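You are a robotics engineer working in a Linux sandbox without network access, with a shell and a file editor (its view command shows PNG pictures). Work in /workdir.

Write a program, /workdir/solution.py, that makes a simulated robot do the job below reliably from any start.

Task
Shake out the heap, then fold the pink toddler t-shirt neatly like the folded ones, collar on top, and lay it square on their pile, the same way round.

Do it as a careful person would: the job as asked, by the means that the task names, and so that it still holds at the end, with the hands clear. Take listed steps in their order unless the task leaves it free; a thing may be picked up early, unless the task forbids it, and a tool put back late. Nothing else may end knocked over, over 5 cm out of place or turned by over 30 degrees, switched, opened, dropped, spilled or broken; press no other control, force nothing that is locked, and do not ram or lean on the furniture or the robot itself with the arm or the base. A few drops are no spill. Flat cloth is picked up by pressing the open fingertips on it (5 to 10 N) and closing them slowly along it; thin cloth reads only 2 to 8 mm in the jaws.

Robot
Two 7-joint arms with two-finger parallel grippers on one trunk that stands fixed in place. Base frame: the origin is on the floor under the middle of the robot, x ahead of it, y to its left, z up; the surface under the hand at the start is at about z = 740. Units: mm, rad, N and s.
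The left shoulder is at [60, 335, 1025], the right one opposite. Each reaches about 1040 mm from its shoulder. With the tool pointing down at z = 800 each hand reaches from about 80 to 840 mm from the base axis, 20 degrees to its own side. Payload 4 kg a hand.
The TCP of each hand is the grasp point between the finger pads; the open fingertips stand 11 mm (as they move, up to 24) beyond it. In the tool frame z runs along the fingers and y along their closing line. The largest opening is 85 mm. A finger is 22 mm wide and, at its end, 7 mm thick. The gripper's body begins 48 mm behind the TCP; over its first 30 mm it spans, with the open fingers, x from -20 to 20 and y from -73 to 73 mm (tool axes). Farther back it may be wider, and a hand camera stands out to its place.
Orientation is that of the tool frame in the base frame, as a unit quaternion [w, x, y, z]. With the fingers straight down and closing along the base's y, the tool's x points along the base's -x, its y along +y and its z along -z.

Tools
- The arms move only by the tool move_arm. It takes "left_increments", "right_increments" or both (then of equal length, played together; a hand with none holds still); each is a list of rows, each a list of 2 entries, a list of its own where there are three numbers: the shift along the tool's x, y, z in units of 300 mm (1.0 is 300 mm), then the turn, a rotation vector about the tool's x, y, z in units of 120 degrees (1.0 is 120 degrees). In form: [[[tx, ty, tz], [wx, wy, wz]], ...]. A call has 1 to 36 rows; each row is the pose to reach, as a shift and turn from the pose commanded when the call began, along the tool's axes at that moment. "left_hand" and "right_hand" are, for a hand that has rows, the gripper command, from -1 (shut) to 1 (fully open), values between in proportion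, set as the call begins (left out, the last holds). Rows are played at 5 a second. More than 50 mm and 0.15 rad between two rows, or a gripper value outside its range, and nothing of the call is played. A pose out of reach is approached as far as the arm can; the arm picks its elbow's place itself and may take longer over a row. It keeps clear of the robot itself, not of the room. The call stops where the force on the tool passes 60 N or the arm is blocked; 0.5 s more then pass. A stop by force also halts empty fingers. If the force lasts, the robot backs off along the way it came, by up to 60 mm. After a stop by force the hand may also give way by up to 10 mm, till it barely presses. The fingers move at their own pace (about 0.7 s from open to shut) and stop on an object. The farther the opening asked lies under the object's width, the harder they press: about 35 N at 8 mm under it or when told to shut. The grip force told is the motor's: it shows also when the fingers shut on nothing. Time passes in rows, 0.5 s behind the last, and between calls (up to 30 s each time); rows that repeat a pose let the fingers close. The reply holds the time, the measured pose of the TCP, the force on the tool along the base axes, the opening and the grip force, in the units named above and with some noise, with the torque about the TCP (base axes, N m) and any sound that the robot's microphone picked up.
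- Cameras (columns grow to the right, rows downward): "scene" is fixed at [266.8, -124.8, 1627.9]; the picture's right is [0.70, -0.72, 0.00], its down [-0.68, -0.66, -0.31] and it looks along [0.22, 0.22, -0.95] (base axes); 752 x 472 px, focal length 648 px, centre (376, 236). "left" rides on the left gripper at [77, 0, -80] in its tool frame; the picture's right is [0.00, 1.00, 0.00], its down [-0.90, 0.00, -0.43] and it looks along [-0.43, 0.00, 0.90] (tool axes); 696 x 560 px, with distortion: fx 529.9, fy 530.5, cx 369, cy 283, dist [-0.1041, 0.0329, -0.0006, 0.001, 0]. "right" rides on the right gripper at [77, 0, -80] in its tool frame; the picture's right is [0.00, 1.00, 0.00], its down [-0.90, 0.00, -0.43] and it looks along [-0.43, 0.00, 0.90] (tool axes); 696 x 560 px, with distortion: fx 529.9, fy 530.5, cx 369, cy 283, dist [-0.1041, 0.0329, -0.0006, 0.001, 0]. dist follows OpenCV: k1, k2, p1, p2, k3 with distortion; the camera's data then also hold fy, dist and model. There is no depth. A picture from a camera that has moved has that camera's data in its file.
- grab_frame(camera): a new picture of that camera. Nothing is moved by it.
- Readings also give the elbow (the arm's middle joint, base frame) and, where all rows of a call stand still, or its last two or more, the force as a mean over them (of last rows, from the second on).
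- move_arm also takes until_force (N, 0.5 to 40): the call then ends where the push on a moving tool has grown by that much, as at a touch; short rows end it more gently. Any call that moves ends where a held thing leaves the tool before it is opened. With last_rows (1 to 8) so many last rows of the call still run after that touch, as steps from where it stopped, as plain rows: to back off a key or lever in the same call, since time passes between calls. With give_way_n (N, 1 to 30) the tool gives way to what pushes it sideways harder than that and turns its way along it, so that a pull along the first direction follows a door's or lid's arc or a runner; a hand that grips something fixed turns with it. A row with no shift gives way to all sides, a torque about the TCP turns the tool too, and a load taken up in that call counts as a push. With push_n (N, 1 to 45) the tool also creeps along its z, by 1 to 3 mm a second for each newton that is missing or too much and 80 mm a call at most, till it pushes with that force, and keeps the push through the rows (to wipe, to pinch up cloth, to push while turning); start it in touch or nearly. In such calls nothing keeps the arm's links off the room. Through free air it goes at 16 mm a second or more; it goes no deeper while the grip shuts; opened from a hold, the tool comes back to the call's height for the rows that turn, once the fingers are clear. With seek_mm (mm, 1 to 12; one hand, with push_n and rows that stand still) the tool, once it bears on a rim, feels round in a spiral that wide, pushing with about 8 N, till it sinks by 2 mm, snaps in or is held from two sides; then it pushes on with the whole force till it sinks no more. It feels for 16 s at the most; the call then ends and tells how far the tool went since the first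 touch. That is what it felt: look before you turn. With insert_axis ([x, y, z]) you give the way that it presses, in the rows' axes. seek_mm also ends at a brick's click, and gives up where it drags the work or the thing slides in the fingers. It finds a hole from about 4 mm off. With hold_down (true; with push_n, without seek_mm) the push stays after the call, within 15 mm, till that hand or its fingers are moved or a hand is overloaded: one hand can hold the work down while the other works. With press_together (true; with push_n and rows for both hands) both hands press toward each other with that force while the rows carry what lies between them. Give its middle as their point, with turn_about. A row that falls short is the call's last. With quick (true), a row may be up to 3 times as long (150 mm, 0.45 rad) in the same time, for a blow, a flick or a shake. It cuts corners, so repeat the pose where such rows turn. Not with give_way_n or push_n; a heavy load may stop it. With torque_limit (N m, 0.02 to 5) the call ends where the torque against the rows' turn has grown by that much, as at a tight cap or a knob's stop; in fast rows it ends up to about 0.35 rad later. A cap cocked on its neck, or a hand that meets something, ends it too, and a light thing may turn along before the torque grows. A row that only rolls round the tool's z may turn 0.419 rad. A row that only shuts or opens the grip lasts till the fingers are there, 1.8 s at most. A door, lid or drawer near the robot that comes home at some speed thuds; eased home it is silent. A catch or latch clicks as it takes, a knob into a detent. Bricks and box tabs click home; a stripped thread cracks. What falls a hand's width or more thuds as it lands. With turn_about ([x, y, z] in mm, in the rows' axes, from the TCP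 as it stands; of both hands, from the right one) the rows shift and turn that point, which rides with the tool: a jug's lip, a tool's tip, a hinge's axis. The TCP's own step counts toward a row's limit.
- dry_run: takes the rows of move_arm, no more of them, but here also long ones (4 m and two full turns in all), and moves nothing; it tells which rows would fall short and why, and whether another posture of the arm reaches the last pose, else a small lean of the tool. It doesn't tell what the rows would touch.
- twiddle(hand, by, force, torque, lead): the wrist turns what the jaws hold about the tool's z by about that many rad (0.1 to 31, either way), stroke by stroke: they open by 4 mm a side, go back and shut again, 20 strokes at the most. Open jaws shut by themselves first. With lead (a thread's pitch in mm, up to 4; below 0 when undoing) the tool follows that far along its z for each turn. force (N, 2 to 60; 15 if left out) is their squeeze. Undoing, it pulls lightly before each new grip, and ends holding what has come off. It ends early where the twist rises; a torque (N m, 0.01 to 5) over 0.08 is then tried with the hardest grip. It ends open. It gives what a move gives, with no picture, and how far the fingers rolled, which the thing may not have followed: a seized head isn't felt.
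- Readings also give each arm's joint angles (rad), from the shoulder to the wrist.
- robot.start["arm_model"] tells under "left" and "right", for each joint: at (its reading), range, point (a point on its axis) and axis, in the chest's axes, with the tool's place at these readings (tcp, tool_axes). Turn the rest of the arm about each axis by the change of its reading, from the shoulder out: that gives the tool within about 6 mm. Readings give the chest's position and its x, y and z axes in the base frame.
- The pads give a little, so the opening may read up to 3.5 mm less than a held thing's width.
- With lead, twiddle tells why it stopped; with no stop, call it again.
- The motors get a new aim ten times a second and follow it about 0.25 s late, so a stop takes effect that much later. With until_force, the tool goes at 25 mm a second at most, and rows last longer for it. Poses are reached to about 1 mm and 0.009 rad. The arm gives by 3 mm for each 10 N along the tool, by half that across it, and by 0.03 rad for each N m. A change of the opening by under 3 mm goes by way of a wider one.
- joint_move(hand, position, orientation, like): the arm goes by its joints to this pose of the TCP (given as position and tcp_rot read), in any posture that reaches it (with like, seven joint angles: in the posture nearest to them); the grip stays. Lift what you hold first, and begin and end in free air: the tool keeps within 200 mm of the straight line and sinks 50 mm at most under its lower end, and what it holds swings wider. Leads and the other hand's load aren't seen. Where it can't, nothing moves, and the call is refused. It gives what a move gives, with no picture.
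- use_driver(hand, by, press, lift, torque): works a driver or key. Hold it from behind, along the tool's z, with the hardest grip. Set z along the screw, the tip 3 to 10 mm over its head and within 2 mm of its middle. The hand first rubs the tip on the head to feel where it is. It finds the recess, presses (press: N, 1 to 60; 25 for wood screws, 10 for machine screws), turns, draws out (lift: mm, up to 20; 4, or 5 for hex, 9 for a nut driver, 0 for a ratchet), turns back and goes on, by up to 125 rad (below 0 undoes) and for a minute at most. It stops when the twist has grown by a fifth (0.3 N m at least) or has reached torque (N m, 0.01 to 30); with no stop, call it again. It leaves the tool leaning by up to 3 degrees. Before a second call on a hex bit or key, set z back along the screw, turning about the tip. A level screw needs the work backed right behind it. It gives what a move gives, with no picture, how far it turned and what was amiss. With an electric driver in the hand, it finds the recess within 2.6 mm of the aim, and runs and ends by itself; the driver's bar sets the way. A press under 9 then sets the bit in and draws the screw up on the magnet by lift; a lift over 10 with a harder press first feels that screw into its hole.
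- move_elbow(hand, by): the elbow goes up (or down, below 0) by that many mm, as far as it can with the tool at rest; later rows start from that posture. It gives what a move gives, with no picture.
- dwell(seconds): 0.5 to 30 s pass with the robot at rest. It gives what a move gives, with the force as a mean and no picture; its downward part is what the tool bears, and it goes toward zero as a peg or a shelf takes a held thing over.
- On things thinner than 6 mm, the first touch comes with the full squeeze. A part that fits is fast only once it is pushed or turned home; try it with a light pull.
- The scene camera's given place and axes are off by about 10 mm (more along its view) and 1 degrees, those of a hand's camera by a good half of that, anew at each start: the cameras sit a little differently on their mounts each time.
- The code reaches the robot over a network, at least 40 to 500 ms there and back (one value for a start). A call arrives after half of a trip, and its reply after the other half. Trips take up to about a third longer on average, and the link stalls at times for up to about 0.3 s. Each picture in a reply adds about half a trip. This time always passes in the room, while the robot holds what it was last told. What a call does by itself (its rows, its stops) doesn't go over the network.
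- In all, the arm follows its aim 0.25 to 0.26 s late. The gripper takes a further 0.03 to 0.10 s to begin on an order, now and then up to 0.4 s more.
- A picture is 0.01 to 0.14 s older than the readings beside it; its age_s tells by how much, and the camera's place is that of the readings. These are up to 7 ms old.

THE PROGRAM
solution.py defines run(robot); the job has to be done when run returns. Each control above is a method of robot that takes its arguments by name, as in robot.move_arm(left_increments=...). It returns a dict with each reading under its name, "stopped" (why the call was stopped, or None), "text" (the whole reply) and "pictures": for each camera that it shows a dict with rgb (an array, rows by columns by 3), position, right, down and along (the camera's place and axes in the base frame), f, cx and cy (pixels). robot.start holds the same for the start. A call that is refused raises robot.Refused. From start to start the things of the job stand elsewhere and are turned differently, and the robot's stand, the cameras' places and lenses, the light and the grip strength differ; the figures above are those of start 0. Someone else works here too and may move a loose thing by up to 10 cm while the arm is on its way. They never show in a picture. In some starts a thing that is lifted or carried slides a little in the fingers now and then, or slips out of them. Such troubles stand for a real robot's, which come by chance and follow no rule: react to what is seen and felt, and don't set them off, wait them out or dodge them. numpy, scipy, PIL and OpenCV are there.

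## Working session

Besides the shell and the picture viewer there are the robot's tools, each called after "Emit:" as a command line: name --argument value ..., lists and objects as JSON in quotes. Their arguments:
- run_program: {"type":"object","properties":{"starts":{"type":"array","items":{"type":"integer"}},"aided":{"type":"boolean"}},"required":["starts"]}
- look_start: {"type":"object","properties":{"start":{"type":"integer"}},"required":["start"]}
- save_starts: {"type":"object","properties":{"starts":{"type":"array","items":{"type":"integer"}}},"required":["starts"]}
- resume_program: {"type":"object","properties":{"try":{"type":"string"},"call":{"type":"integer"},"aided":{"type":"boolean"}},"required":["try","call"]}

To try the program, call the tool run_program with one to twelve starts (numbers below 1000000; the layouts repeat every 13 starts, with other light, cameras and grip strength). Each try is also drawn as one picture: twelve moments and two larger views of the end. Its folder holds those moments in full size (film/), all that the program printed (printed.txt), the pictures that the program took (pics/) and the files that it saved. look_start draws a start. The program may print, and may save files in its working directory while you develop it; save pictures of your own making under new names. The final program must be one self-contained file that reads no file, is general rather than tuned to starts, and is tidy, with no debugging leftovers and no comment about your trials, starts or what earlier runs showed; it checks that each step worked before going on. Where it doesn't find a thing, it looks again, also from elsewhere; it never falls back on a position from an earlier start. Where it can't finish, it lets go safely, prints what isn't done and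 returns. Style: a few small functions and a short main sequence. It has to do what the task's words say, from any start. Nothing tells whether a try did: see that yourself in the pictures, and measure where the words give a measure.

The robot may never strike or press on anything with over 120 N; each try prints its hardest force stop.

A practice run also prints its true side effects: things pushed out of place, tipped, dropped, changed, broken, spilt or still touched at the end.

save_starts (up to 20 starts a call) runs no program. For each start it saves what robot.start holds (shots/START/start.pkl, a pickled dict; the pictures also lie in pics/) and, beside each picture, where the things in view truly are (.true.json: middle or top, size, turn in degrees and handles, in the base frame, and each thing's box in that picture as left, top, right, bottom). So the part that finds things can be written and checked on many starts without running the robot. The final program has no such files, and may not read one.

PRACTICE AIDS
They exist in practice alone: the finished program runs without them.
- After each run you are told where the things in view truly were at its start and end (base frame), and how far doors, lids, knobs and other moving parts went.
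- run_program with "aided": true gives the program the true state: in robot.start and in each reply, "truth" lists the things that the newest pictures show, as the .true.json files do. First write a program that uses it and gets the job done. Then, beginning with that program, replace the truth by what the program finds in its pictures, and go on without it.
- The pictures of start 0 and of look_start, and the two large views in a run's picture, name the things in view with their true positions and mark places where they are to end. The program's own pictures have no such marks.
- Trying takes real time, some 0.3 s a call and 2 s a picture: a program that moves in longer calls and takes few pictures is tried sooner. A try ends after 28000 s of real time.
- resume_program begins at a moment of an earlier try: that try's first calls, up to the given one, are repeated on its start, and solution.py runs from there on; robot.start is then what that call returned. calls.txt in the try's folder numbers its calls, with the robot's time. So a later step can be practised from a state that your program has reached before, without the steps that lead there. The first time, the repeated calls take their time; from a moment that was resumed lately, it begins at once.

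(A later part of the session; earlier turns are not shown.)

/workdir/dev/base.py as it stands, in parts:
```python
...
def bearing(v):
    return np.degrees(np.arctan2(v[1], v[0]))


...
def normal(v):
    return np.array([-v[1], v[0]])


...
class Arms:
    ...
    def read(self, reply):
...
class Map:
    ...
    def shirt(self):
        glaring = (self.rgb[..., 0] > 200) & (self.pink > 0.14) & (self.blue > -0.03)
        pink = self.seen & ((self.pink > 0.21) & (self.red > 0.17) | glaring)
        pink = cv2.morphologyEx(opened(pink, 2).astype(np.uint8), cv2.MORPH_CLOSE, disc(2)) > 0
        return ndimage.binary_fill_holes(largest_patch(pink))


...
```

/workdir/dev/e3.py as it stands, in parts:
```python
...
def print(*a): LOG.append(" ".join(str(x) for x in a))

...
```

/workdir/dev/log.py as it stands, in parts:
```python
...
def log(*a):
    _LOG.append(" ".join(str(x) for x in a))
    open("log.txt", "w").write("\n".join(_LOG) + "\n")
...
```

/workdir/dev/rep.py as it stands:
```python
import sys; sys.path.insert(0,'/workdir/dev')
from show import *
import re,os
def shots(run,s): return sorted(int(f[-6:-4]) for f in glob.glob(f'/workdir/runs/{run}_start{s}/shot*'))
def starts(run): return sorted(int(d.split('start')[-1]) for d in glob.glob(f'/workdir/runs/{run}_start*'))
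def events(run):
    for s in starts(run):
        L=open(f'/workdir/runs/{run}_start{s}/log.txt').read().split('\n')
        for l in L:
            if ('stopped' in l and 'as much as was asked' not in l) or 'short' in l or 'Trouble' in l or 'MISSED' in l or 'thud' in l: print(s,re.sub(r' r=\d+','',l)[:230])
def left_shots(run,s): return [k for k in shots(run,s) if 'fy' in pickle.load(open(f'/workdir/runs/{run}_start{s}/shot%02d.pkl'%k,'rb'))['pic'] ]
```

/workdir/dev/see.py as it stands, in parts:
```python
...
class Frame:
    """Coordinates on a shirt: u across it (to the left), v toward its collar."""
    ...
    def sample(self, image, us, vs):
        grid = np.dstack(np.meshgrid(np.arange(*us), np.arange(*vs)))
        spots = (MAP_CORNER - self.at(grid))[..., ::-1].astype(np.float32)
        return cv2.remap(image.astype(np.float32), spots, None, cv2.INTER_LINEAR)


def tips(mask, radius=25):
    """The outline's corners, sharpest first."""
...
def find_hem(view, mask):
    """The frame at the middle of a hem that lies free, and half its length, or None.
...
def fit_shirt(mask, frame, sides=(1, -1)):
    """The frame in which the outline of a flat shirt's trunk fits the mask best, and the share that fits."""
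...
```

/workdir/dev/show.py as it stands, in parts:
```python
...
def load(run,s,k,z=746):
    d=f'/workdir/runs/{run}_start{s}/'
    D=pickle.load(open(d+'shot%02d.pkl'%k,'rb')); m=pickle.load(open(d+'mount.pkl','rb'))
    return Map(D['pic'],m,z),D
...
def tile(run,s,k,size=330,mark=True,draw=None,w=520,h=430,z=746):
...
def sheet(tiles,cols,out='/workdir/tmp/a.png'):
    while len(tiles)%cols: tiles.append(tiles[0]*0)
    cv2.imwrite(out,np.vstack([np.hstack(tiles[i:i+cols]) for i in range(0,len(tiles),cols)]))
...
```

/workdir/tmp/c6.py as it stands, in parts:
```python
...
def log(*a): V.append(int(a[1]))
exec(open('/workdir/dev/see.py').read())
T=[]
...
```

View /workdir/tmp/a.png

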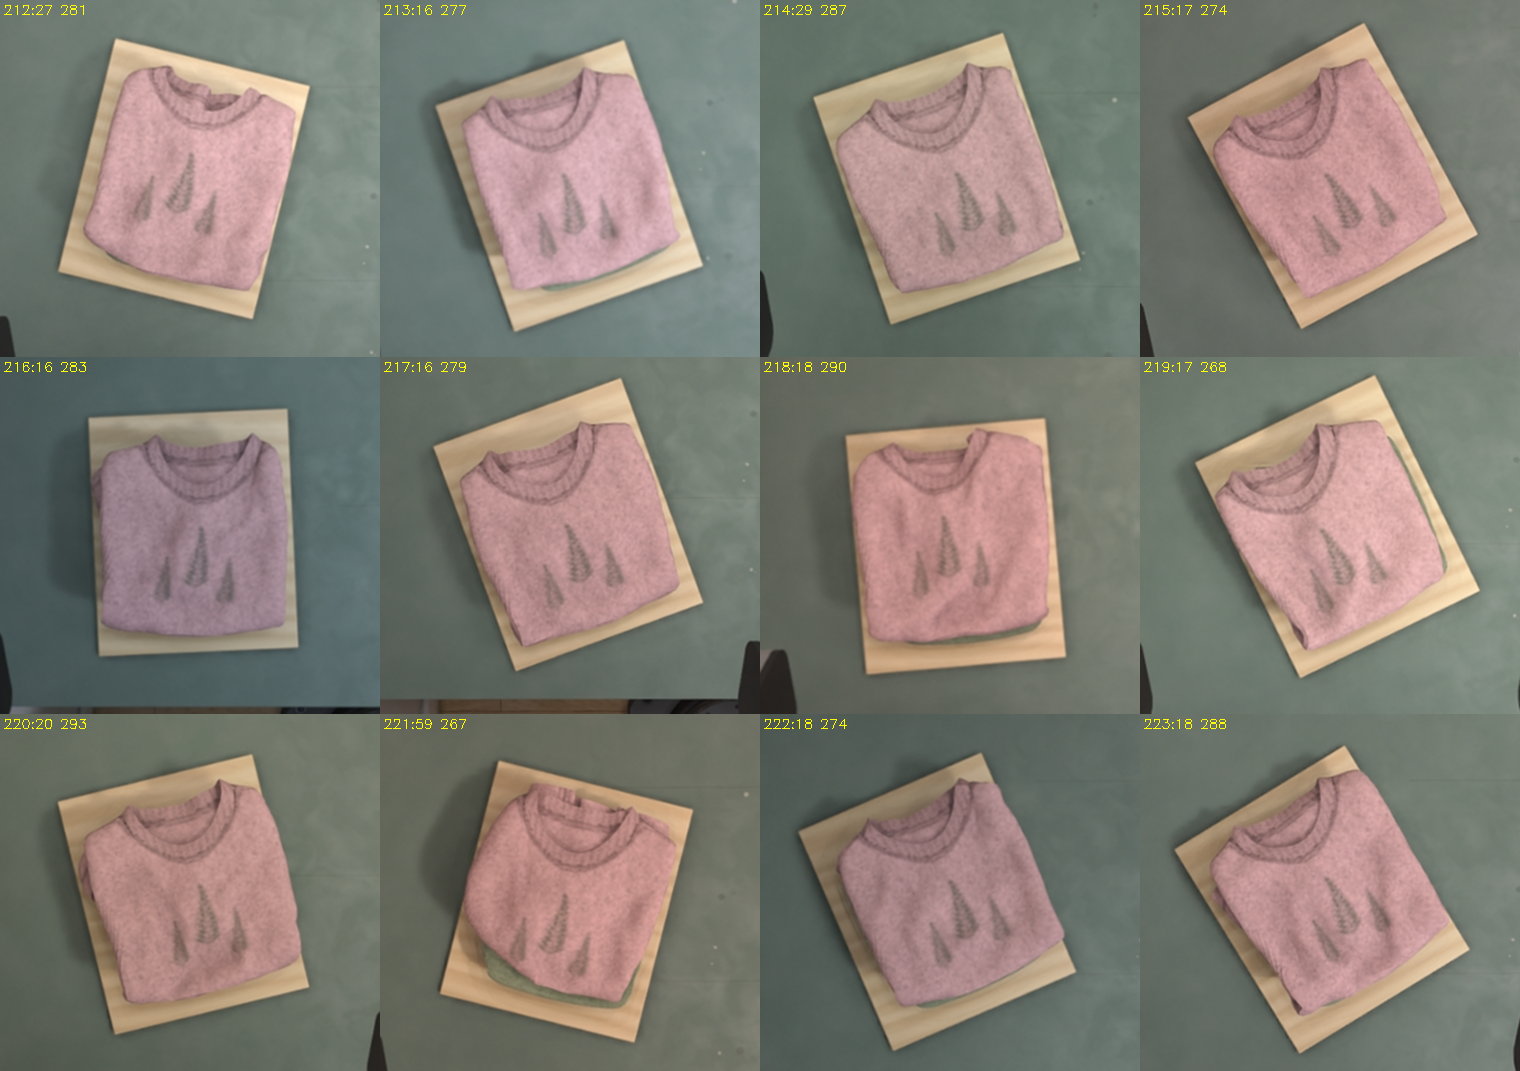

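```bash
cd /workdir && cat > tmp/s1.py <<'E'
import sys; sys.path.insert(0,'/workdir/dev')
from rep import *
L=[(221,k) for k in (13,21,22,23,25,26,27,29,30,31,32,33,34,37,38,40,41,46,47,58)]+[(214,14),(214,16),(220,9),(220,10),(222,8)]
sheet([tile('050',s,k,310) for s,k in L],5)
E
python3 tmp/s1.py; python3 - <<'E'
import sys; sys.path.insert(0,'/workdir/dev')
from rep import *
events('050')
E
```

```text
212 #85 hang_by_two<open_further t=181.7 | l [488, 37, 1061] F[-0.8, 0.6, 2.5] w0.0 e231 | r [653, -127, 1059] F[0.3, 0.1, 2.4] w2.4 e-286 stopped in row 9 (left hand): the held thing left the tool; the commanded pose is now the measu
212 PRINT While spreading: stopped in row 9 (left hand): the held thing left the tool; the commanded pose is now the measured one
214 PRINT Trouble: the first side lies crooked
221 PRINT Trouble: the sides lie crooked
221 MISSED ['left']
221 MISSED ['left']
```

View /workdir/tmp/a.png

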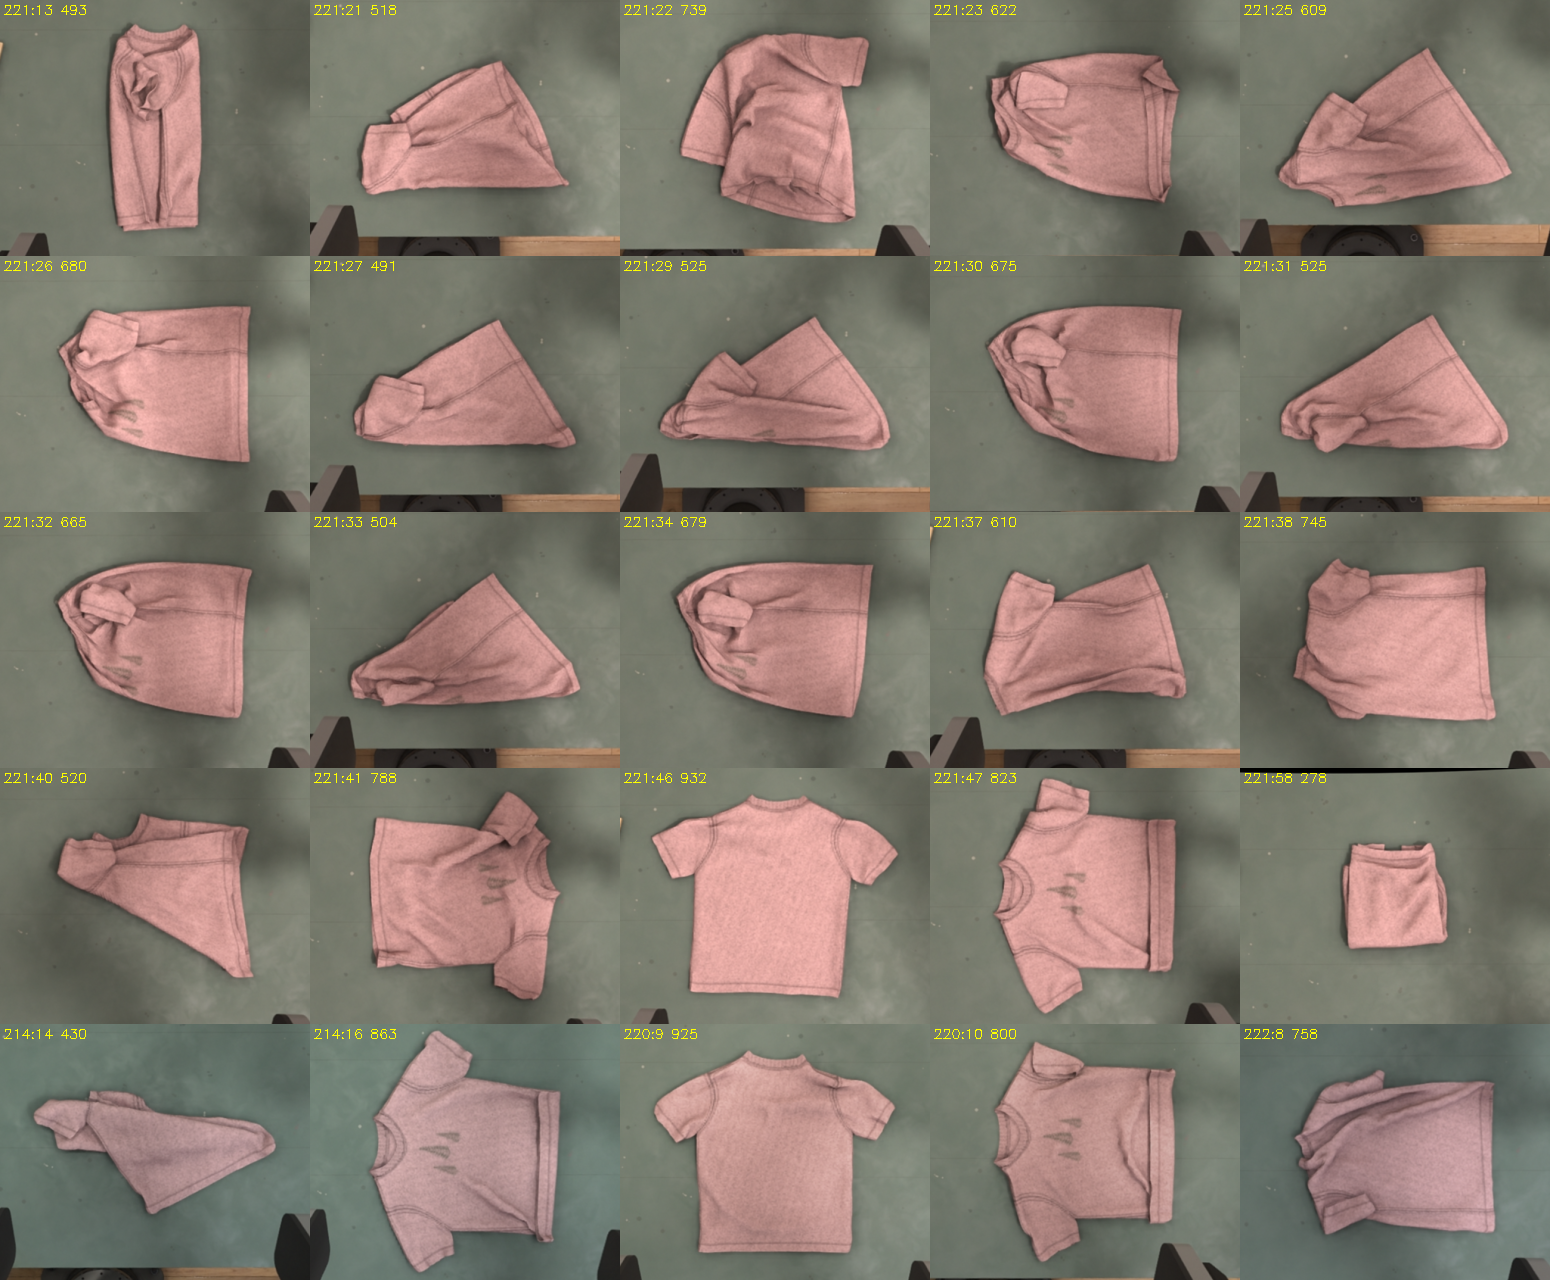

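```bash
cd /workdir && cat > tmp/h1.py <<'E'
import sys; sys.path.insert(0,'/workdir/dev')
from rep import *
from multiprocessing import Pool
exec(open('/workdir/dev/see.py').read()); log=lambda *a:None
jobs=[]
for run in ('029','044','050'):
  for s in starts(run):
    seq=[];k=None
    for l in open(f'/workdir/runs/{run}_start{s}/log.txt'):
        m=re.search(r'shot(\d+)',l)
        if m: k=int(m.group(1))
        if l.startswith('area'): seq.append((k,float(l.split()[1]),float(re.search(r'share ([\d.]+)',l).group(1)),eval(l[l.index('[',l.index('front')):])))
    for a,b in zip(seq,seq[1:]):
        if b[3][-1:]==['hem']: jobs.append((run,s,a,b))
def f(j):
    run,s,a,b=j
    M,_=load(run,s,a[0],745); mask=M.shirt(); h=find_hem(M,mask)
    if not h: return None
    frame,half=h
    askew = 1 - frame.sample(mask, (14 - half, half - 14), (14, 130)).mean()
    askew += sum(frame.sample(mask, (u, u + 15), (-15, 120)).mean() for u in (half + 20, -half - 35)) / 2
    return (round(float(askew),2),run,s,a[0],'area',round(a[1]),'share',a[2],'dir',round(bearing(frame.along)),'half',round(half),a[3][-2:],'->',round(b[1]),b[2])
with Pool(4) as p:
    for r in sorted(filter(None,p.map(f,jobs))): print(*r)
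E
timeout 550 python3 tmp/h1.py
```

```text
0.0 029 100 8 area 672 share 0.71 dir -169 half 122 ['tips', 'tips'] -> 902 1.0
0.0 029 100 15 area 637 share 0.72 dir -179 half 123 ['tips', 'tips'] -> 911 1.0
0.0 029 101 11 area 886 share 0.72 dir -179 half 123 ['one', 'tips'] -> 764 0.0
0.0 029 101 17 area 680 share 0.54 dir 172 half 116 ['tips', 'tips'] -> 836 0.92
0.0 029 102 9 area 688 share 0.65 dir -175 half 120 ['tips', 'tips'] -> 912 1.0
0.0 029 102 23 area 821 share 0.7 dir 5 half 125 ['tips', 'hem'] -> 906 0.99
0.0 029 104 11 area 617 share 0.66 dir 171 half 122 ['tips', 'tips'] -> 361 0.0
0.0 029 104 16 area 638 share 0.65 dir 179 half 120 ['tips', 'tips'] -> 870 0.96
0.0 029 104 18 area 897 share 0.98 dir -2 half 125 ['hem', 'shoulders'] -> 880 0.99
0.0 029 104 21 area 916 share 1.0 dir -2 half 128 ['hem', 'shoulders'] -> 892 1.0
0.0 029 105 12 area 695 share 0.73 dir -177 half 122 ['tips', 'tips'] -> 902 1.0
0.0 029 105 26 area 646 share 0.68 dir 176 half 119 ['tips', 'tips'] -> 198 0.0
0.0 029 105 31 area 684 share 0.63 dir -168 half 123 ['tips', 'tips'] -> 874 1.0
0.0 029 106 8 area 670 share 0.73 dir -180 half 123 ['tips', 'tips'] -> 904 1.0
0.0 029 107 16 area 693 share 0.68 dir -172 half 121 ['tips', 'tips'] -> 859 1.0
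0.0 029 108 12 area 683 share 0.73 dir -178 half 124 ['tips', 'tips'] -> 887 1.0
0.0 029 109 8 area 665 share 0.71 dir -179 half 120 ['tips', 'tips'] -> 895 1.0
0.0 029 110 11 area 660 share 0.66 dir 178 half 123 ['hem', 'tips'] -> 903 0.98
0.0 029 111 8 area 659 share 0.71 dir -179 half 121 ['tips', 'tips'] -> 916 1.0
0.0 029 111 22 area 599 share 0.44 dir 90 half 111 ['tips', 'tips'] -> 610 0.0
0.0 029 1039 7 area 772 share 0.73 dir 176 half 124 ['one', 'tips'] -> 340 0.0
0.0 029 1039 9 area 880 share 0.79 dir 160 half 117 ['hem', 'tips'] -> 870 0.87
0.0 029 1039 24 area 892 share 0.81 dir 2 half 126 ['hem', 'shoulders'] -> 891 0.99
0.0 044 200 10 area 648 share 0.66 dir -179 half 120 ['tips', 'tips'] -> 889 1.0
0.0 044 201 8 area 742 share 0.73 dir 174 half 124 ['one', 'tips'] -> 318 0.0
0.0 044 201 21 area 656 share 0.68 dir 179 half 123 ['tips', 'tips'] -> 900 0.93
0.0 044 201 23 area 914 share 0.86 dir 0 half 112 ['hem', 'shoulders'] -> 786 0.0
0.0 044 201 30 area 639 share 0.72 dir -172 half 124 ['tips', 'tips'] -> 904 1.0
0.0 044 202 10 area 644 share 0.67 dir -177 half 119 ['tips', 'tips'] -> 908 0.97
0.0 044 203 8 area 761 share 0.73 dir 176 half 126 ['one', 'tips'] -> 340 0.0
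0.0 044 203 19 area 682 share 0.71 dir 179 half 120 ['tips', 'tips'] -> 907 0.96
0.0 044 204 8 area 699 share 0.71 dir -168 half 122 ['tips', 'tips'] -> 904 1.0
0.0 044 205 8 area 604 share 0.61 dir 172 half 120 ['tips', 'tips'] -> 905 0.99
0.0 044 206 8 area 673 share 0.68 dir -179 half 118 ['tips', 'tips'] -> 901 0.99
0.0 044 207 7 area 689 share 0.73 dir 178 half 126 ['one', 'tips'] -> 913 0.97
0.0 044 208 11 area 647 share 0.65 dir 173 half 122 ['tips', 'tips'] -> 871 1.0
0.0 044 208 27 area 654 share 0.72 dir -176 half 123 ['tips', 'tips'] -> 313 0.0
0.0 044 208 32 area 630 share 0.72 dir 178 half 126 ['one', 'tips'] -> 299 0.0
0.0 044 208 34 area 787 share 0.67 dir 171 half 124 ['hem', 'tips'] -> 910 0.94
0.0 044 209 22 area 638 share 0.66 dir 177 half 119 ['tips', 'tips'] -> 896 1.0
0.0 044 210 8 area 665 share 0.73 dir 179 half 124 ['tips', 'tips'] -> 898 0.95
0.0 044 211 12 area 634 share 0.62 dir 174 half 120 ['tips', 'tips'] -> 900 0.89
0.0 050 212 8 area 650 share 0.72 dir -179 half 122 ['tips', 'tips'] -> 904 0.98
0.0 050 212 19 area 632 share 0.62 dir 178 half 121 ['one', 'tips'] -> 909 0.97
0.0 050 213 8 area 692 share 0.73 dir -180 half 121 ['tips', 'tips'] -> 905 1.0
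0.0 050 214 8 area 807 share 0.76 dir 177 half 125 ['one', 'tips'] -> 926 0.95
0.0 050 214 21 area 647 share 0.66 dir -177 half 120 ['tips', 'tips'] -> 913 1.0
0.0 050 215 9 area 648 share 0.69 dir -180 half 121 ['tips', 'tips'] -> 876 1.0
0.0 050 216 7 area 854 share 0.73 dir 175 half 124 ['one', 'tips'] -> 896 0.99
0.0 050 217 8 area 656 share 0.72 dir -172 half 124 ['tips', 'tips'] -> 895 1.0
0.0 050 219 9 area 680 share 0.72 dir 177 half 127 ['tips', 'tips'] -> 864 0.99
0.0 050 220 7 area 703 share 0.73 dir 172 half 124 ['one', 'tips'] -> 888 0.99
0.0 050 220 9 area 929 share 0.93 dir 0 half 126 ['hem', 'shoulders'] -> 803 0.71
0.0 050 220 12 area 638 share 0.63 dir -179 half 121 ['tips', 'tips'] -> 891 0.98
0.0 050 221 9 area 618 share 0.71 dir 173 half 122 ['tips', 'tips'] -> 889 0.94
0.0 050 221 44 area 644 share 0.73 dir -175 half 125 ['tips', 'tips'] -> 904 1.0
0.0 050 221 46 area 935 share 0.93 dir -2 half 124 ['hem', 'shoulders'] -> 826 0.7
0.0 050 221 51 area 648 share 0.7 dir -178 half 126 ['one', 'tips'] -> 901 1.0
0.0 050 222 10 area 652 share 0.73 dir -177 half 126 ['tips', 'tips'] -> 909 0.86
0.0 050 223 9 area 668 share 0.7 dir -177 half 122 ['tips', 'tips'] -> 888 0.99
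0.01 050 218 9 area 744 share 0.62 dir 150 half 113 ['tips', 'tips'] -> 886 0.92
0.03 050 221 48 area 740 share 0.53 dir 27 half 120 ['hem', 'tips'] -> 740 0.53
0.04 050 221 25 area 611 share 0.63 dir 124 half 126 ['hem', 'tips'] -> 682 0.67
0.06 050 212 15 area 566 share 0.42 dir -6 half 134 ['tips', 'tips'] -> 659 0.0
0.06 050 221 37 area 612 share 0.57 dir 105 half 115 ['tips', 'tips'] -> 747 0.73
0.07 029 1039 22 area 562 share 0.62 dir 120 half 122 ['one', 'tips'] -> 904 0.89
0.07 044 201 13 area 576 share 0.57 dir 116 half 118 ['one', 'tips'] -> 360 0.0
0.07 044 201 15 area 483 share 0.43 dir 109 half 119 ['hem', 'tips'] -> 768 0.73
0.07 044 209 16 area 549 share 0.56 dir -113 half 138 ['tips', 'tips'] -> 663 0.0
0.07 050 221 29 area 527 share 0.53 dir 122 half 119 ['one', 'tips'] -> 677 0.7
0.07 050 222 7 area 590 share 0.57 dir 118 half 119 ['one', 'tips'] -> 760 0.74
0.08 050 221 31 area 527 share 0.58 dir 121 half 124 ['hem', 'tips'] -> 667 0.68
0.1 029 107 9 area 538 share 0.49 dir -2 half 133 ['tips', 'tips'] -> 113 0.0
0.1 050 221 33 area 505 share 0.5 dir 127 half 121 ['hem', 'tips'] -> 681 0.69
0.12 044 209 8 area 544 share 0.59 dir 115 half 123 ['one', 'tips'] -> 197 0.0
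0.16 050 214 14 area 432 share 0.48 dir 28 half 120 ['one'] -> 866 0.66
0.21 044 201 17 area 532 share 0.42 dir 120 half 116 ['hem', 'tips'] -> 789 0.53
0.25 050 221 39 area 508 share 0.43 dir 121 half 114 ['hem', 'tips'] -> 521 0.48
0.28 029 110 6 area 399 share 0.49 dir 13 half 138 ['one'] -> 556 0.0
0.28 050 221 22 area 742 share 0.42 dir -9 half 114 ['tips', 'hem'] -> 624 0.45
0.31 050 221 21 area 519 share 0.48 dir -154 half 122 ['one', 'tips'] -> 742 0.42
0.32 050 221 40 area 521 share 0.48 dir -179 half 129 ['tips', 'hem'] -> 790 0.57
0.38 029 111 31 area 399 share 0.4 dir -5 half 119 ['tips', 'one'] -> 539 0.0
0.4 029 102 22 area 520 share 0.43 dir -138 half 116 ['one', 'tips'] -> 821 0.7
0.41 029 111 25 area 359 share 0.41 dir 26 half 120 ['tips', 'one'] -> 684 0.67
```

```bash
cd /workdir && cat > tmp/h2.py <<'E'
import sys; sys.path.insert(0,'/workdir/dev')
from rep import *
from multiprocessing import Pool
exec(open('/workdir/dev/see.py').read()); log=lambda *a:None
def cands(mask):
    out=[]
    for left, right in permutations(tips(mask), 2):
        half = np.linalg.norm(left - right) / 2
        frame = Frame((left + right) / 2, normal(right - left))
        if not 110 < half < 140: continue
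        crooked = 1 - frame.sample(mask, (35 - half, half - 35), (14, 34)).mean()
        crooked += frame.sample(mask, (-half, half), (-35, -18)).mean()
        askew = 1 - frame.sample(mask, (14 - half, half - 14), (14, 130)).mean()
        askew += sum(frame.sample(mask, (u, u + 15), (-15, 120)).mean() for u in (half + 20, -half - 35)) / 2
        if crooked<.12 and askew<.15: out.append((round(float(askew),3),round(float(crooked),3),round(half),round(bearing(frame.along))))
    return sorted(out)
jobs=[]
for run in ('010','013','029','044','050'):
  for s in starts(run):
    k=None
    for l in open(f'/workdir/runs/{run}_start{s}/log.txt'):
        m=re.search(r'shot(\d+)',l)
        if m: k=int(m.group(1))
        if l.startswith('area') and float(l.split()[1])>520: jobs.append((run,s,k))
def f(j):
    run,s,k=j
    try: M,_=load(run,s,k,745); mask=M.shirt()
    except Exception as e: return None
    h=find_hem(M,mask); c=cands(mask)
    if not h and not c: return None
    return j,round(mask.sum()/100),h and round(bearing(h[0].along)),round(fit_shirt(mask,h[0])[1],2) if h else 0,c
print(len(jobs))
with Pool(4) as p: Rs=list(filter(None,p.map(f,jobs)))
n=0
for r in Rs:
    c=r[4]
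    if (r[3]>.8 and (not c or c[0][0]>.012)) or len([x for x in c if x[0]<.03])>1 or (c and c[0][0]<.03 and c[0][3]!=r[2]) or (c and .012<c[0][0]<.04): print(r)
    else: n+=1
print(n,'plain')
E
timeout 560 python3 tmp/h2.py; for s in 221 212 215; do grep -E "turn_over|tow_onto|pat_flat|^pinch" runs/050_start$s/log.txt | tail -23 | sed -E 's/ r=[0-9]+//' | grep -v "^#[0-9]* pinch" | cut -c1-125; echo; done
```

```text
413
(('010', 14, 10), 581, 101, np.float64(0.46), [(0.016, 0.0, 112, 101)])
(('010', 19, 11), 874, 82, np.float64(0.96), [(0.0, 0.0, 116, 88), (0.0, 0.023, 125, 82)])
(('013', 26, 12), 641, 174, np.float64(0.61), [(0.019, 0.0, 119, 174)])
(('029', 104, 16), 638, 179, np.float64(0.65), [(0.0, 0.0, 120, 179), (0.01, 0.004, 124, -97)])
(('050', 221, 48), 740, 27, np.float64(0.53), [(0.025, 0.0, 120, 27)])
(('050', 221, 49), 740, 27, np.float64(0.53), [(0.016, 0.0, 120, 27)])
309 plain
pinch {'left': [662.0, 113.0, 764.0, 180.0, 0.0, -0.0], 'right': [430.0, 56.0, 763.0, -180.0, 15.0, -0.0]} 116
pinch {'left': [422.0, -186.0, 763.0, 180.0, 14.0, 0.0], 'right': [659.0, -245.0, 764.0, -180.0, 0.0, 0.0]} 122
pinch {'left': [416.0, -12.0, 764.0, 271.0, 0.0, -5.0], 'right': [421.0, -124.0, 764.0, -269.0, -0.0, 5.0]} 44
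pinch {'left': [593.0, -70.0, 764.0, 92.0, 0.0, 0.0]} 
#869 turn_over<fold_and_stack t=1726.5 | l [746, -61, 819] F[0.4, 1.1, -0.1] w1.9 e190 
#870 tow_onto<fold_and_stack t=1728.4 | l [793, 27, 824] F[-0.6, -0.7, -0.2] w1.9 e236 
#871 tow_onto<fold_and_stack t=1731.8 | l [902, 232, 822] F[-0.2, -0.3, -0.5] w1.9 e340 
#872 tow_onto<fold_and_stack t=1736.5 | l [723, 293, 867] F[0.1, 0.3, 0.5] w1.9 e346 
#873 tow_onto<fold_and_stack t=1741.0 | l [570, 340, 822] F[-0.3, -0.8, 0.8] w1.9 e391 
#874 let_go<tow_onto t=1742.1 | l [570, 340, 822] F[-0.9, -0.7, 1.1] w29.9 e391 
#875 let_go<tow_onto t=1743.7 | l [529, 379, 943] F[-0.8, -0.3, -1.2] w29.9 e403 
#876 pat_flat<fold_and_stack t=1747.2 | l [580, 336, 856] F[-0.3, 0.3, 0.8] w84.9 e456 
#877 pat_flat<fold_and_stack t=1750.2 | l [580, 337, 806] F[0.0, 0.7, 3.6] w84.9 e456 stopped in row 9 (left hand): the force
#878 pat_flat<fold_and_stack t=1751.2 | l [578, 335, 887] F[-0.2, 0.1, -0.6] w84.9 e451 
#879 pat_flat<fold_and_stack t=1752.3 | l [619, 327, 853] F[-0.3, 0.5, 0.5] w84.9 e440 
#880 pat_flat<fold_and_stack t=1755.2 | l [617, 329, 807] F[-0.3, 0.5, 3.0] w84.9 e444 stopped in row 8 (left hand): the forc
#881 pat_flat<fold_and_stack t=1756.2 | l [617, 328, 887] F[-0.2, 0.1, -0.5] w84.9 e437 
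#882 pat_flat<fold_and_stack t=1757.5 | l [663, 316, 854] F[0.1, -0.2, 0.4] w84.9 e424 
#883 pat_flat<fold_and_stack t=1760.5 | l [662, 316, 807] F[1.1, 0.9, 2.7] w84.9 e424 stopped in row 8 (left hand): the force
#884 pat_flat<fold_and_stack t=1761.5 | l [661, 312, 888] F[0.2, -0.1, 0.1] w84.9 e418 

pinch {'left': [662.0, 102.0, 764.0, 178.0, 0.0, -0.0], 'right': [433.0, 54.0, 763.0, -182.0, 15.0, -1.0]} 113
pinch {'left': [423.0, -180.0, 763.0, 178.0, 12.0, -0.0], 'right': [661.0, -256.0, 764.0, -182.0, -0.0, 0.0]} 125
pinch {'left': [426.0, 5.0, 764.0, 267.0, -0.0, -4.0], 'right': [418.0, -117.0, 764.0, -273.0, 0.0, 4.0]} 51
pinch {'left': [581.0, -66.0, 764.0, 87.0, 0.0, 0.0]} 
#323 turn_over<fold_and_stack t=692.4 | l [735, -71, 820] F[-0.2, 0.0, -0.1] w4.2 e195 
#324 tow_onto<fold_and_stack t=694.5 | l [792, 30, 822] F[-0.5, -0.4, -0.5] w3.5 e242 
#325 tow_onto<fold_and_stack t=697.3 | l [920, 264, 822] F[0.0, -0.5, 1.2] w3.5 e364 
#326 tow_onto<fold_and_stack t=702.1 | l [744, 327, 863] F[-0.9, 0.0, -0.2] w3.5 e376 
#327 tow_onto<fold_and_stack t=706.2 | l [588, 373, 826] F[0.4, -0.6, -0.8] w3.5 e439 
#328 let_go<tow_onto t=707.4 | l [588, 373, 826] F[0.3, 0.7, -0.7] w30.4 e439 
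#329 let_go<tow_onto t=709.2 | l [550, 379, 945] F[0.1, 0.4, -0.7] w30.4 e433 
#330 pat_flat<fold_and_stack t=712.8 | l [599, 370, 854] F[0.5, -0.2, 0.1] w85.0 e499 
#331 pat_flat<fold_and_stack t=715.8 | l [600, 369, 806] F[0.3, 0.4, 3.2] w85.0 e503 stopped in row 8 (left hand): the force 
#332 pat_flat<fold_and_stack t=716.8 | l [598, 367, 891] F[0.3, -0.8, 1.0] w85.0 e492 
#333 pat_flat<fold_and_stack t=718.0 | l [639, 360, 851] F[-0.1, 0.0, -0.1] w85.0 e484 
#334 pat_flat<fold_and_stack t=720.9 | l [638, 361, 807] F[0.0, -0.7, 3.1] w85.0 e487 stopped in row 8 (left hand): the force
#335 pat_flat<fold_and_stack t=721.9 | l [638, 360, 888] F[-0.5, 0.5, -0.9] w85.0 e474 
#336 pat_flat<fold_and_stack t=723.1 | l [681, 345, 853] F[0.4, 0.4, 0.4] w85.0 e457 
#337 pat_flat<fold_and_stack t=726.1 | l [682, 350, 807] F[-0.5, 1.0, 2.5] w85.0 e464 stopped in row 8 (left hand): the force
#338 pat_flat<fold_and_stack t=727.1 | l [681, 350, 888] F[0.3, 0.6, -1.0] w85.0 e452 

pinch {'left': [671.0, 124.0, 764.0, 180.0, -0.0, -0.0], 'right': [431.0, 54.0, 763.0, -180.0, 13.0, 0.0]} 125
pinch {'left': [430.0, -180.0, 763.0, 180.0, 13.0, 0.0], 'right': [671.0, -251.0, 764.0, -180.0, 0.0, 0.0]} 126
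pinch {'left': [424.0, -8.0, 764.0, 270.0, 0.0, -5.0], 'right': [426.0, -127.0, 764.0, -269.0, -0.0, 5.0]} 49
pinch {'left': [591.0, -72.0, 764.0, 93.0, 0.0, 0.0]} 
#146 turn_over<fold_and_stack t=325.8 | l [743, -57, 818] F[-1.0, -0.6, -0.5] w3.3 e202 
#147 tow_onto<fold_and_stack t=328.3 | l [791, 116, 826] F[-0.7, 0.1, -0.3] w3.3 e275 
#148 tow_onto<fold_and_stack t=332.7 | l [888, 535, 820] F[-0.9, -0.8, -0.2] w3.3 e485 
#149 tow_onto<fold_and_stack t=337.7 | l [684, 489, 864] F[-0.5, 0.9, 0.2] w2.9 e460 
#150 tow_onto<fold_and_stack t=341.9 | l [542, 418, 824] F[-0.9, 0.9, 1.3] w2.9 e442 
#151 let_go<tow_onto t=343.3 | l [541, 418, 824] F[-0.1, -0.7, 0.6] w30.0 e442 
#152 let_go<tow_onto t=345.0 | l [506, 382, 945] F[-0.9, -0.6, 0.6] w30.0 e406 
#153 pat_flat<fold_and_stack t=348.6 | l [550, 421, 854] F[0.1, 0.0, 0.1] w85.3 e505 
#154 pat_flat<fold_and_stack t=351.8 | l [549, 425, 807] F[-0.2, 0.7, 3.7] w85.3 e508 stopped in row 8 (left hand): the force
#155 pat_flat<fold_and_stack t=353.0 | l [546, 426, 887] F[0.6, 0.4, 0.0] w85.3 e498 
#156 pat_flat<fold_and_stack t=354.9 | l [585, 443, 853] F[-0.1, 0.1, 1.2] w85.3 e505 
#157 pat_flat<fold_and_stack t=358.1 | l [587, 444, 806] F[-0.7, -0.2, 3.1] w85.3 e511 stopped in row 8 (left hand): the forc
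#158 pat_flat<fold_and_stack t=360.0 | l [585, 443, 888] F[-0.1, -0.2, -0.1] w85.3 e500 
#159 pat_flat<fold_and_stack t=361.5 | l [625, 464, 855] F[1.3, -0.3, 0.0] w85.3 e509 
#160 pat_flat<fold_and_stack t=364.7 | l [623, 466, 806] F[-1.3, 0.2, 2.8] w85.3 e519 stopped in row 8 (left hand): the force
#161 pat_flat<fold_and_stack t=365.8 | l [623, 462, 888] F[0.6, -0.6, -0.6] w85.3 e500 
```

```bash
cd /workdir && for d in runs/044_* runs/050_*; do awk -v d=$d '/^pinch/{p=$0} /press_and_close/{match($0,/w[0-9.]+/); w0=substr($0,RSTART,RLENGTH)} /turn_over<fold/{match($0,/ w[0-9.]+/); w1=substr($0,RSTART,RLENGTH); a=w0; pp=substr(p,16,30)} /^#[0-9]+ tow_onto/{match($0,/ w[0-9.]+/); w2=substr($0,RSTART,RLENGTH)} /^packet/{k0=k; k=$0} /^final/{f=$0} /^groove/{print substr(d,6), a,w1,w2,"|",substr(k0,8),"|",substr(k,8),"|",f,$2}' $d/log.txt; done | sort -k4 ; grep -B8 "turn_over<fold" runs/050_start221/log.txt | cut -c1-150
```

```text
050_start221 w1.9  w1.9  w1.9 | [670. -65.] 2 [173. 174.] 0.9 | [647. 329.] -18 [173. 176.] 0.86 | final [ 9. 17.] -4 0.14
050_start218 w3.7  w2.8  w2.4 | [660. -54.] 4 [168. 176.] 0.89 | [556. 456.] 7 [175. 183.] 0.89 | final [ 0. 16.] 2 0.16
050_start214 w3.3  w3.3  w2.6 | [671. -82.] -2 [169. 175.] 0.93 | [662. 309.] 21 [174. 182.] 0.9 | final [3. 5.] 2 0.14
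044_start209 w3.6  w2.9  w2.9 | [665. -84.] 3 [163. 173.] 0.93 | [623. 376.] 27 [174. 181.] 0.88 | final [4. 2.] 3 0.24
050_start215 w3.3  w3.3  w2.9 | [667. -70.] 3 [164. 172.] 0.92 | [596. 453.] 29 [168. 179.] 0.9 | final [3. 4.] 0 0.12
044_start210 w3.0  w3.0  w3.0 | [660. -61.] 1 [165. 174.] 0.92 | [623. 367.] 30 [170. 180.] 0.9 | final [6. 2.] -1 0.13
044_start200 w3.0  w3.0  w3.0 | [669. -70.] -3 [161. 174.] 0.93 | [552. 306.] 21 [164. 184.] 0.9 | final [-1.  4.] 1 0.13
050_start223 w3.1  w3.1  w3.1 | [666. -65.] 2 [167. 173.] 0.93 | [634. 365.] 30 [177. 184.] 0.88 | final [ 1. 11.] -2 0.12
044_start208 w3.5  w3.5  w3.2 | [661. -70.] 2 [170. 167.] 0.9 | [636. 319.] -16 [176. 186.] 0.86 | final [-1.  8.] -2 0.19
050_start220 w3.2  w3.2  w3.2 | [680. -76.] 0 [172. 173.] 0.92 | [537. 373.] 16 [181. 182.] 0.88 | final [-2.  7.] 2 0.13
050_start217 w3.3  w3.3  w3.3 | [659. -62.] 2 [159. 170.] 0.94 | [520. 353.] 18 [171. 179.] 0.9 | final [3. 1.] -3 0.15
050_start219 w3.3  w3.3  w3.3 | [665. -46.] 6 [159. 173.] 0.92 | [566. 356.] 27 [165. 180.] 0.89 | final [11.  6.] 1 0.13
050_start216 w3.6  w3.3  w3.3 | [670. -81.] -5 [166. 170.] 0.92 | [524. 430.] 0 [174. 180.] 0.89 | final [6. 5.] -3 0.13
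044_start204 w3.6  w3.6  w3.3 | [671. -77.] -1 [166. 170.] 0.93 | [519. 353.] 19 [168. 183.] 0.9 | final [5. 0.] -1 0.11
044_start206 w3.4  w3.4  w3.4 | [662. -62.] 0 [164. 170.] 0.95 | [566. 347.] 27 [169. 182.] 0.9 | final [5. 2.] 1 0.17
050_start222 w4.7  w4.2  w3.4 | [678. -83.] 2 [164. 174.] 0.93 | [635. 368.] 24 [168. 178.] 0.91 | final [-8. 10.] 1 0.13
044_start211 w4.1  w3.5  w3.4 | [679. -84.] 0 [165. 176.] 0.89 | [539. 324.] 27 [169. 180.] 0.89 | final [-2.  2.] -1 0.13
050_start212 w4.2  w4.2  w3.5 | [658. -70.] -3 [165. 173.] 0.89 | [656. 352.] -15 [165. 184.] 0.91 | final [-3.  9.] -1 0.17
044_start202 w3.7  w3.7  w3.5 | [666. -60.] 4 [165. 172.] 0.92 | [595. 450.] 28 [170. 182.] 0.88 | final [2. 1.] 0 0.12
044_start205 w4.6  w3.9  w3.6 | [665. -64.] 0 [169. 172.] 0.89 | [543. 461.] 8 [168. 180.] 0.9 | final [7. 1.] 3 0.14
044_start207 w3.5  w3.5  w3.6 | [671. -76.] 3 [158. 172.] 0.96 | [524. 380.] 18 [171. 183.] 0.86 | final [ 5. -2.] 5 0.13
050_start213 w4.2  w3.6  w3.6 | [673. -54.] 0 [163. 176.] 0.92 | [565. 309.] 17 [168. 181.] 0.9 | final [-1. 14.] -2 0.12
044_start201 w4.2  w4.2  w3.6 | [673. -64.] 0 [172. 170.] 0.93 | [664. 305.] 15 [178. 178.] 0.89 | final [-3.  4.] -3 0.12
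044_start203 w4.8  w4.3  w3.7 | [666. -68.] 1 [169. 172.] 0.94 | [517. 423.] 9 [171. 173.] 0.89 | final [ 3. -6.] 6 0.21
044_start208 w4.3  w4.3  w3.8 | [680. -88.] 1 [168. 173.] 0.92 | [624. 334.] 0 [173. 172.] 0.9 | final [11. -8.] 14 0.12
#863 shirt<fold_and_stack<run shot58 None
packet [670. -65.] 2 [173. 174.] 0.9
pinch {'left': [593.0, -70.0, 764.0, 92.0, 0.0, 0.0]} 
#864 pinch<turn_over t=1712.1 r=10810 | l [596, -69, 852] F[0.1, -0.5, 2.3] w29.5 e174 | r [500, -480, 1000] F[-0.3, 0.2, 0.5] w29.9 e-549 
#865 pinch<turn_over t=1713.4 r=10810 
#866 pinch<turn_over t=1717.8 r=10822 | l [589, -64, 770] F[0.2, 1.1, 2.6] w29.5 e177 stopped in row 17 (left hand): the force on the tool changed by 
#867 press_and_close<pinch t=1718.9 r=10828 | l [589, -64, 769] F[-0.1, 1.5, 4.2] w29.5 e177 
#868 press_and_close<pinch t=1720.3 r=10836 | l [588, -65, 768] F[0.1, 0.0, 6.1] w1.9 e179 
#869 turn_over<fold_and_stack t=1726.5 r=10862 | l [746, -61, 819] F[0.4, 1.1, -0.1] w1.9 e190 
```

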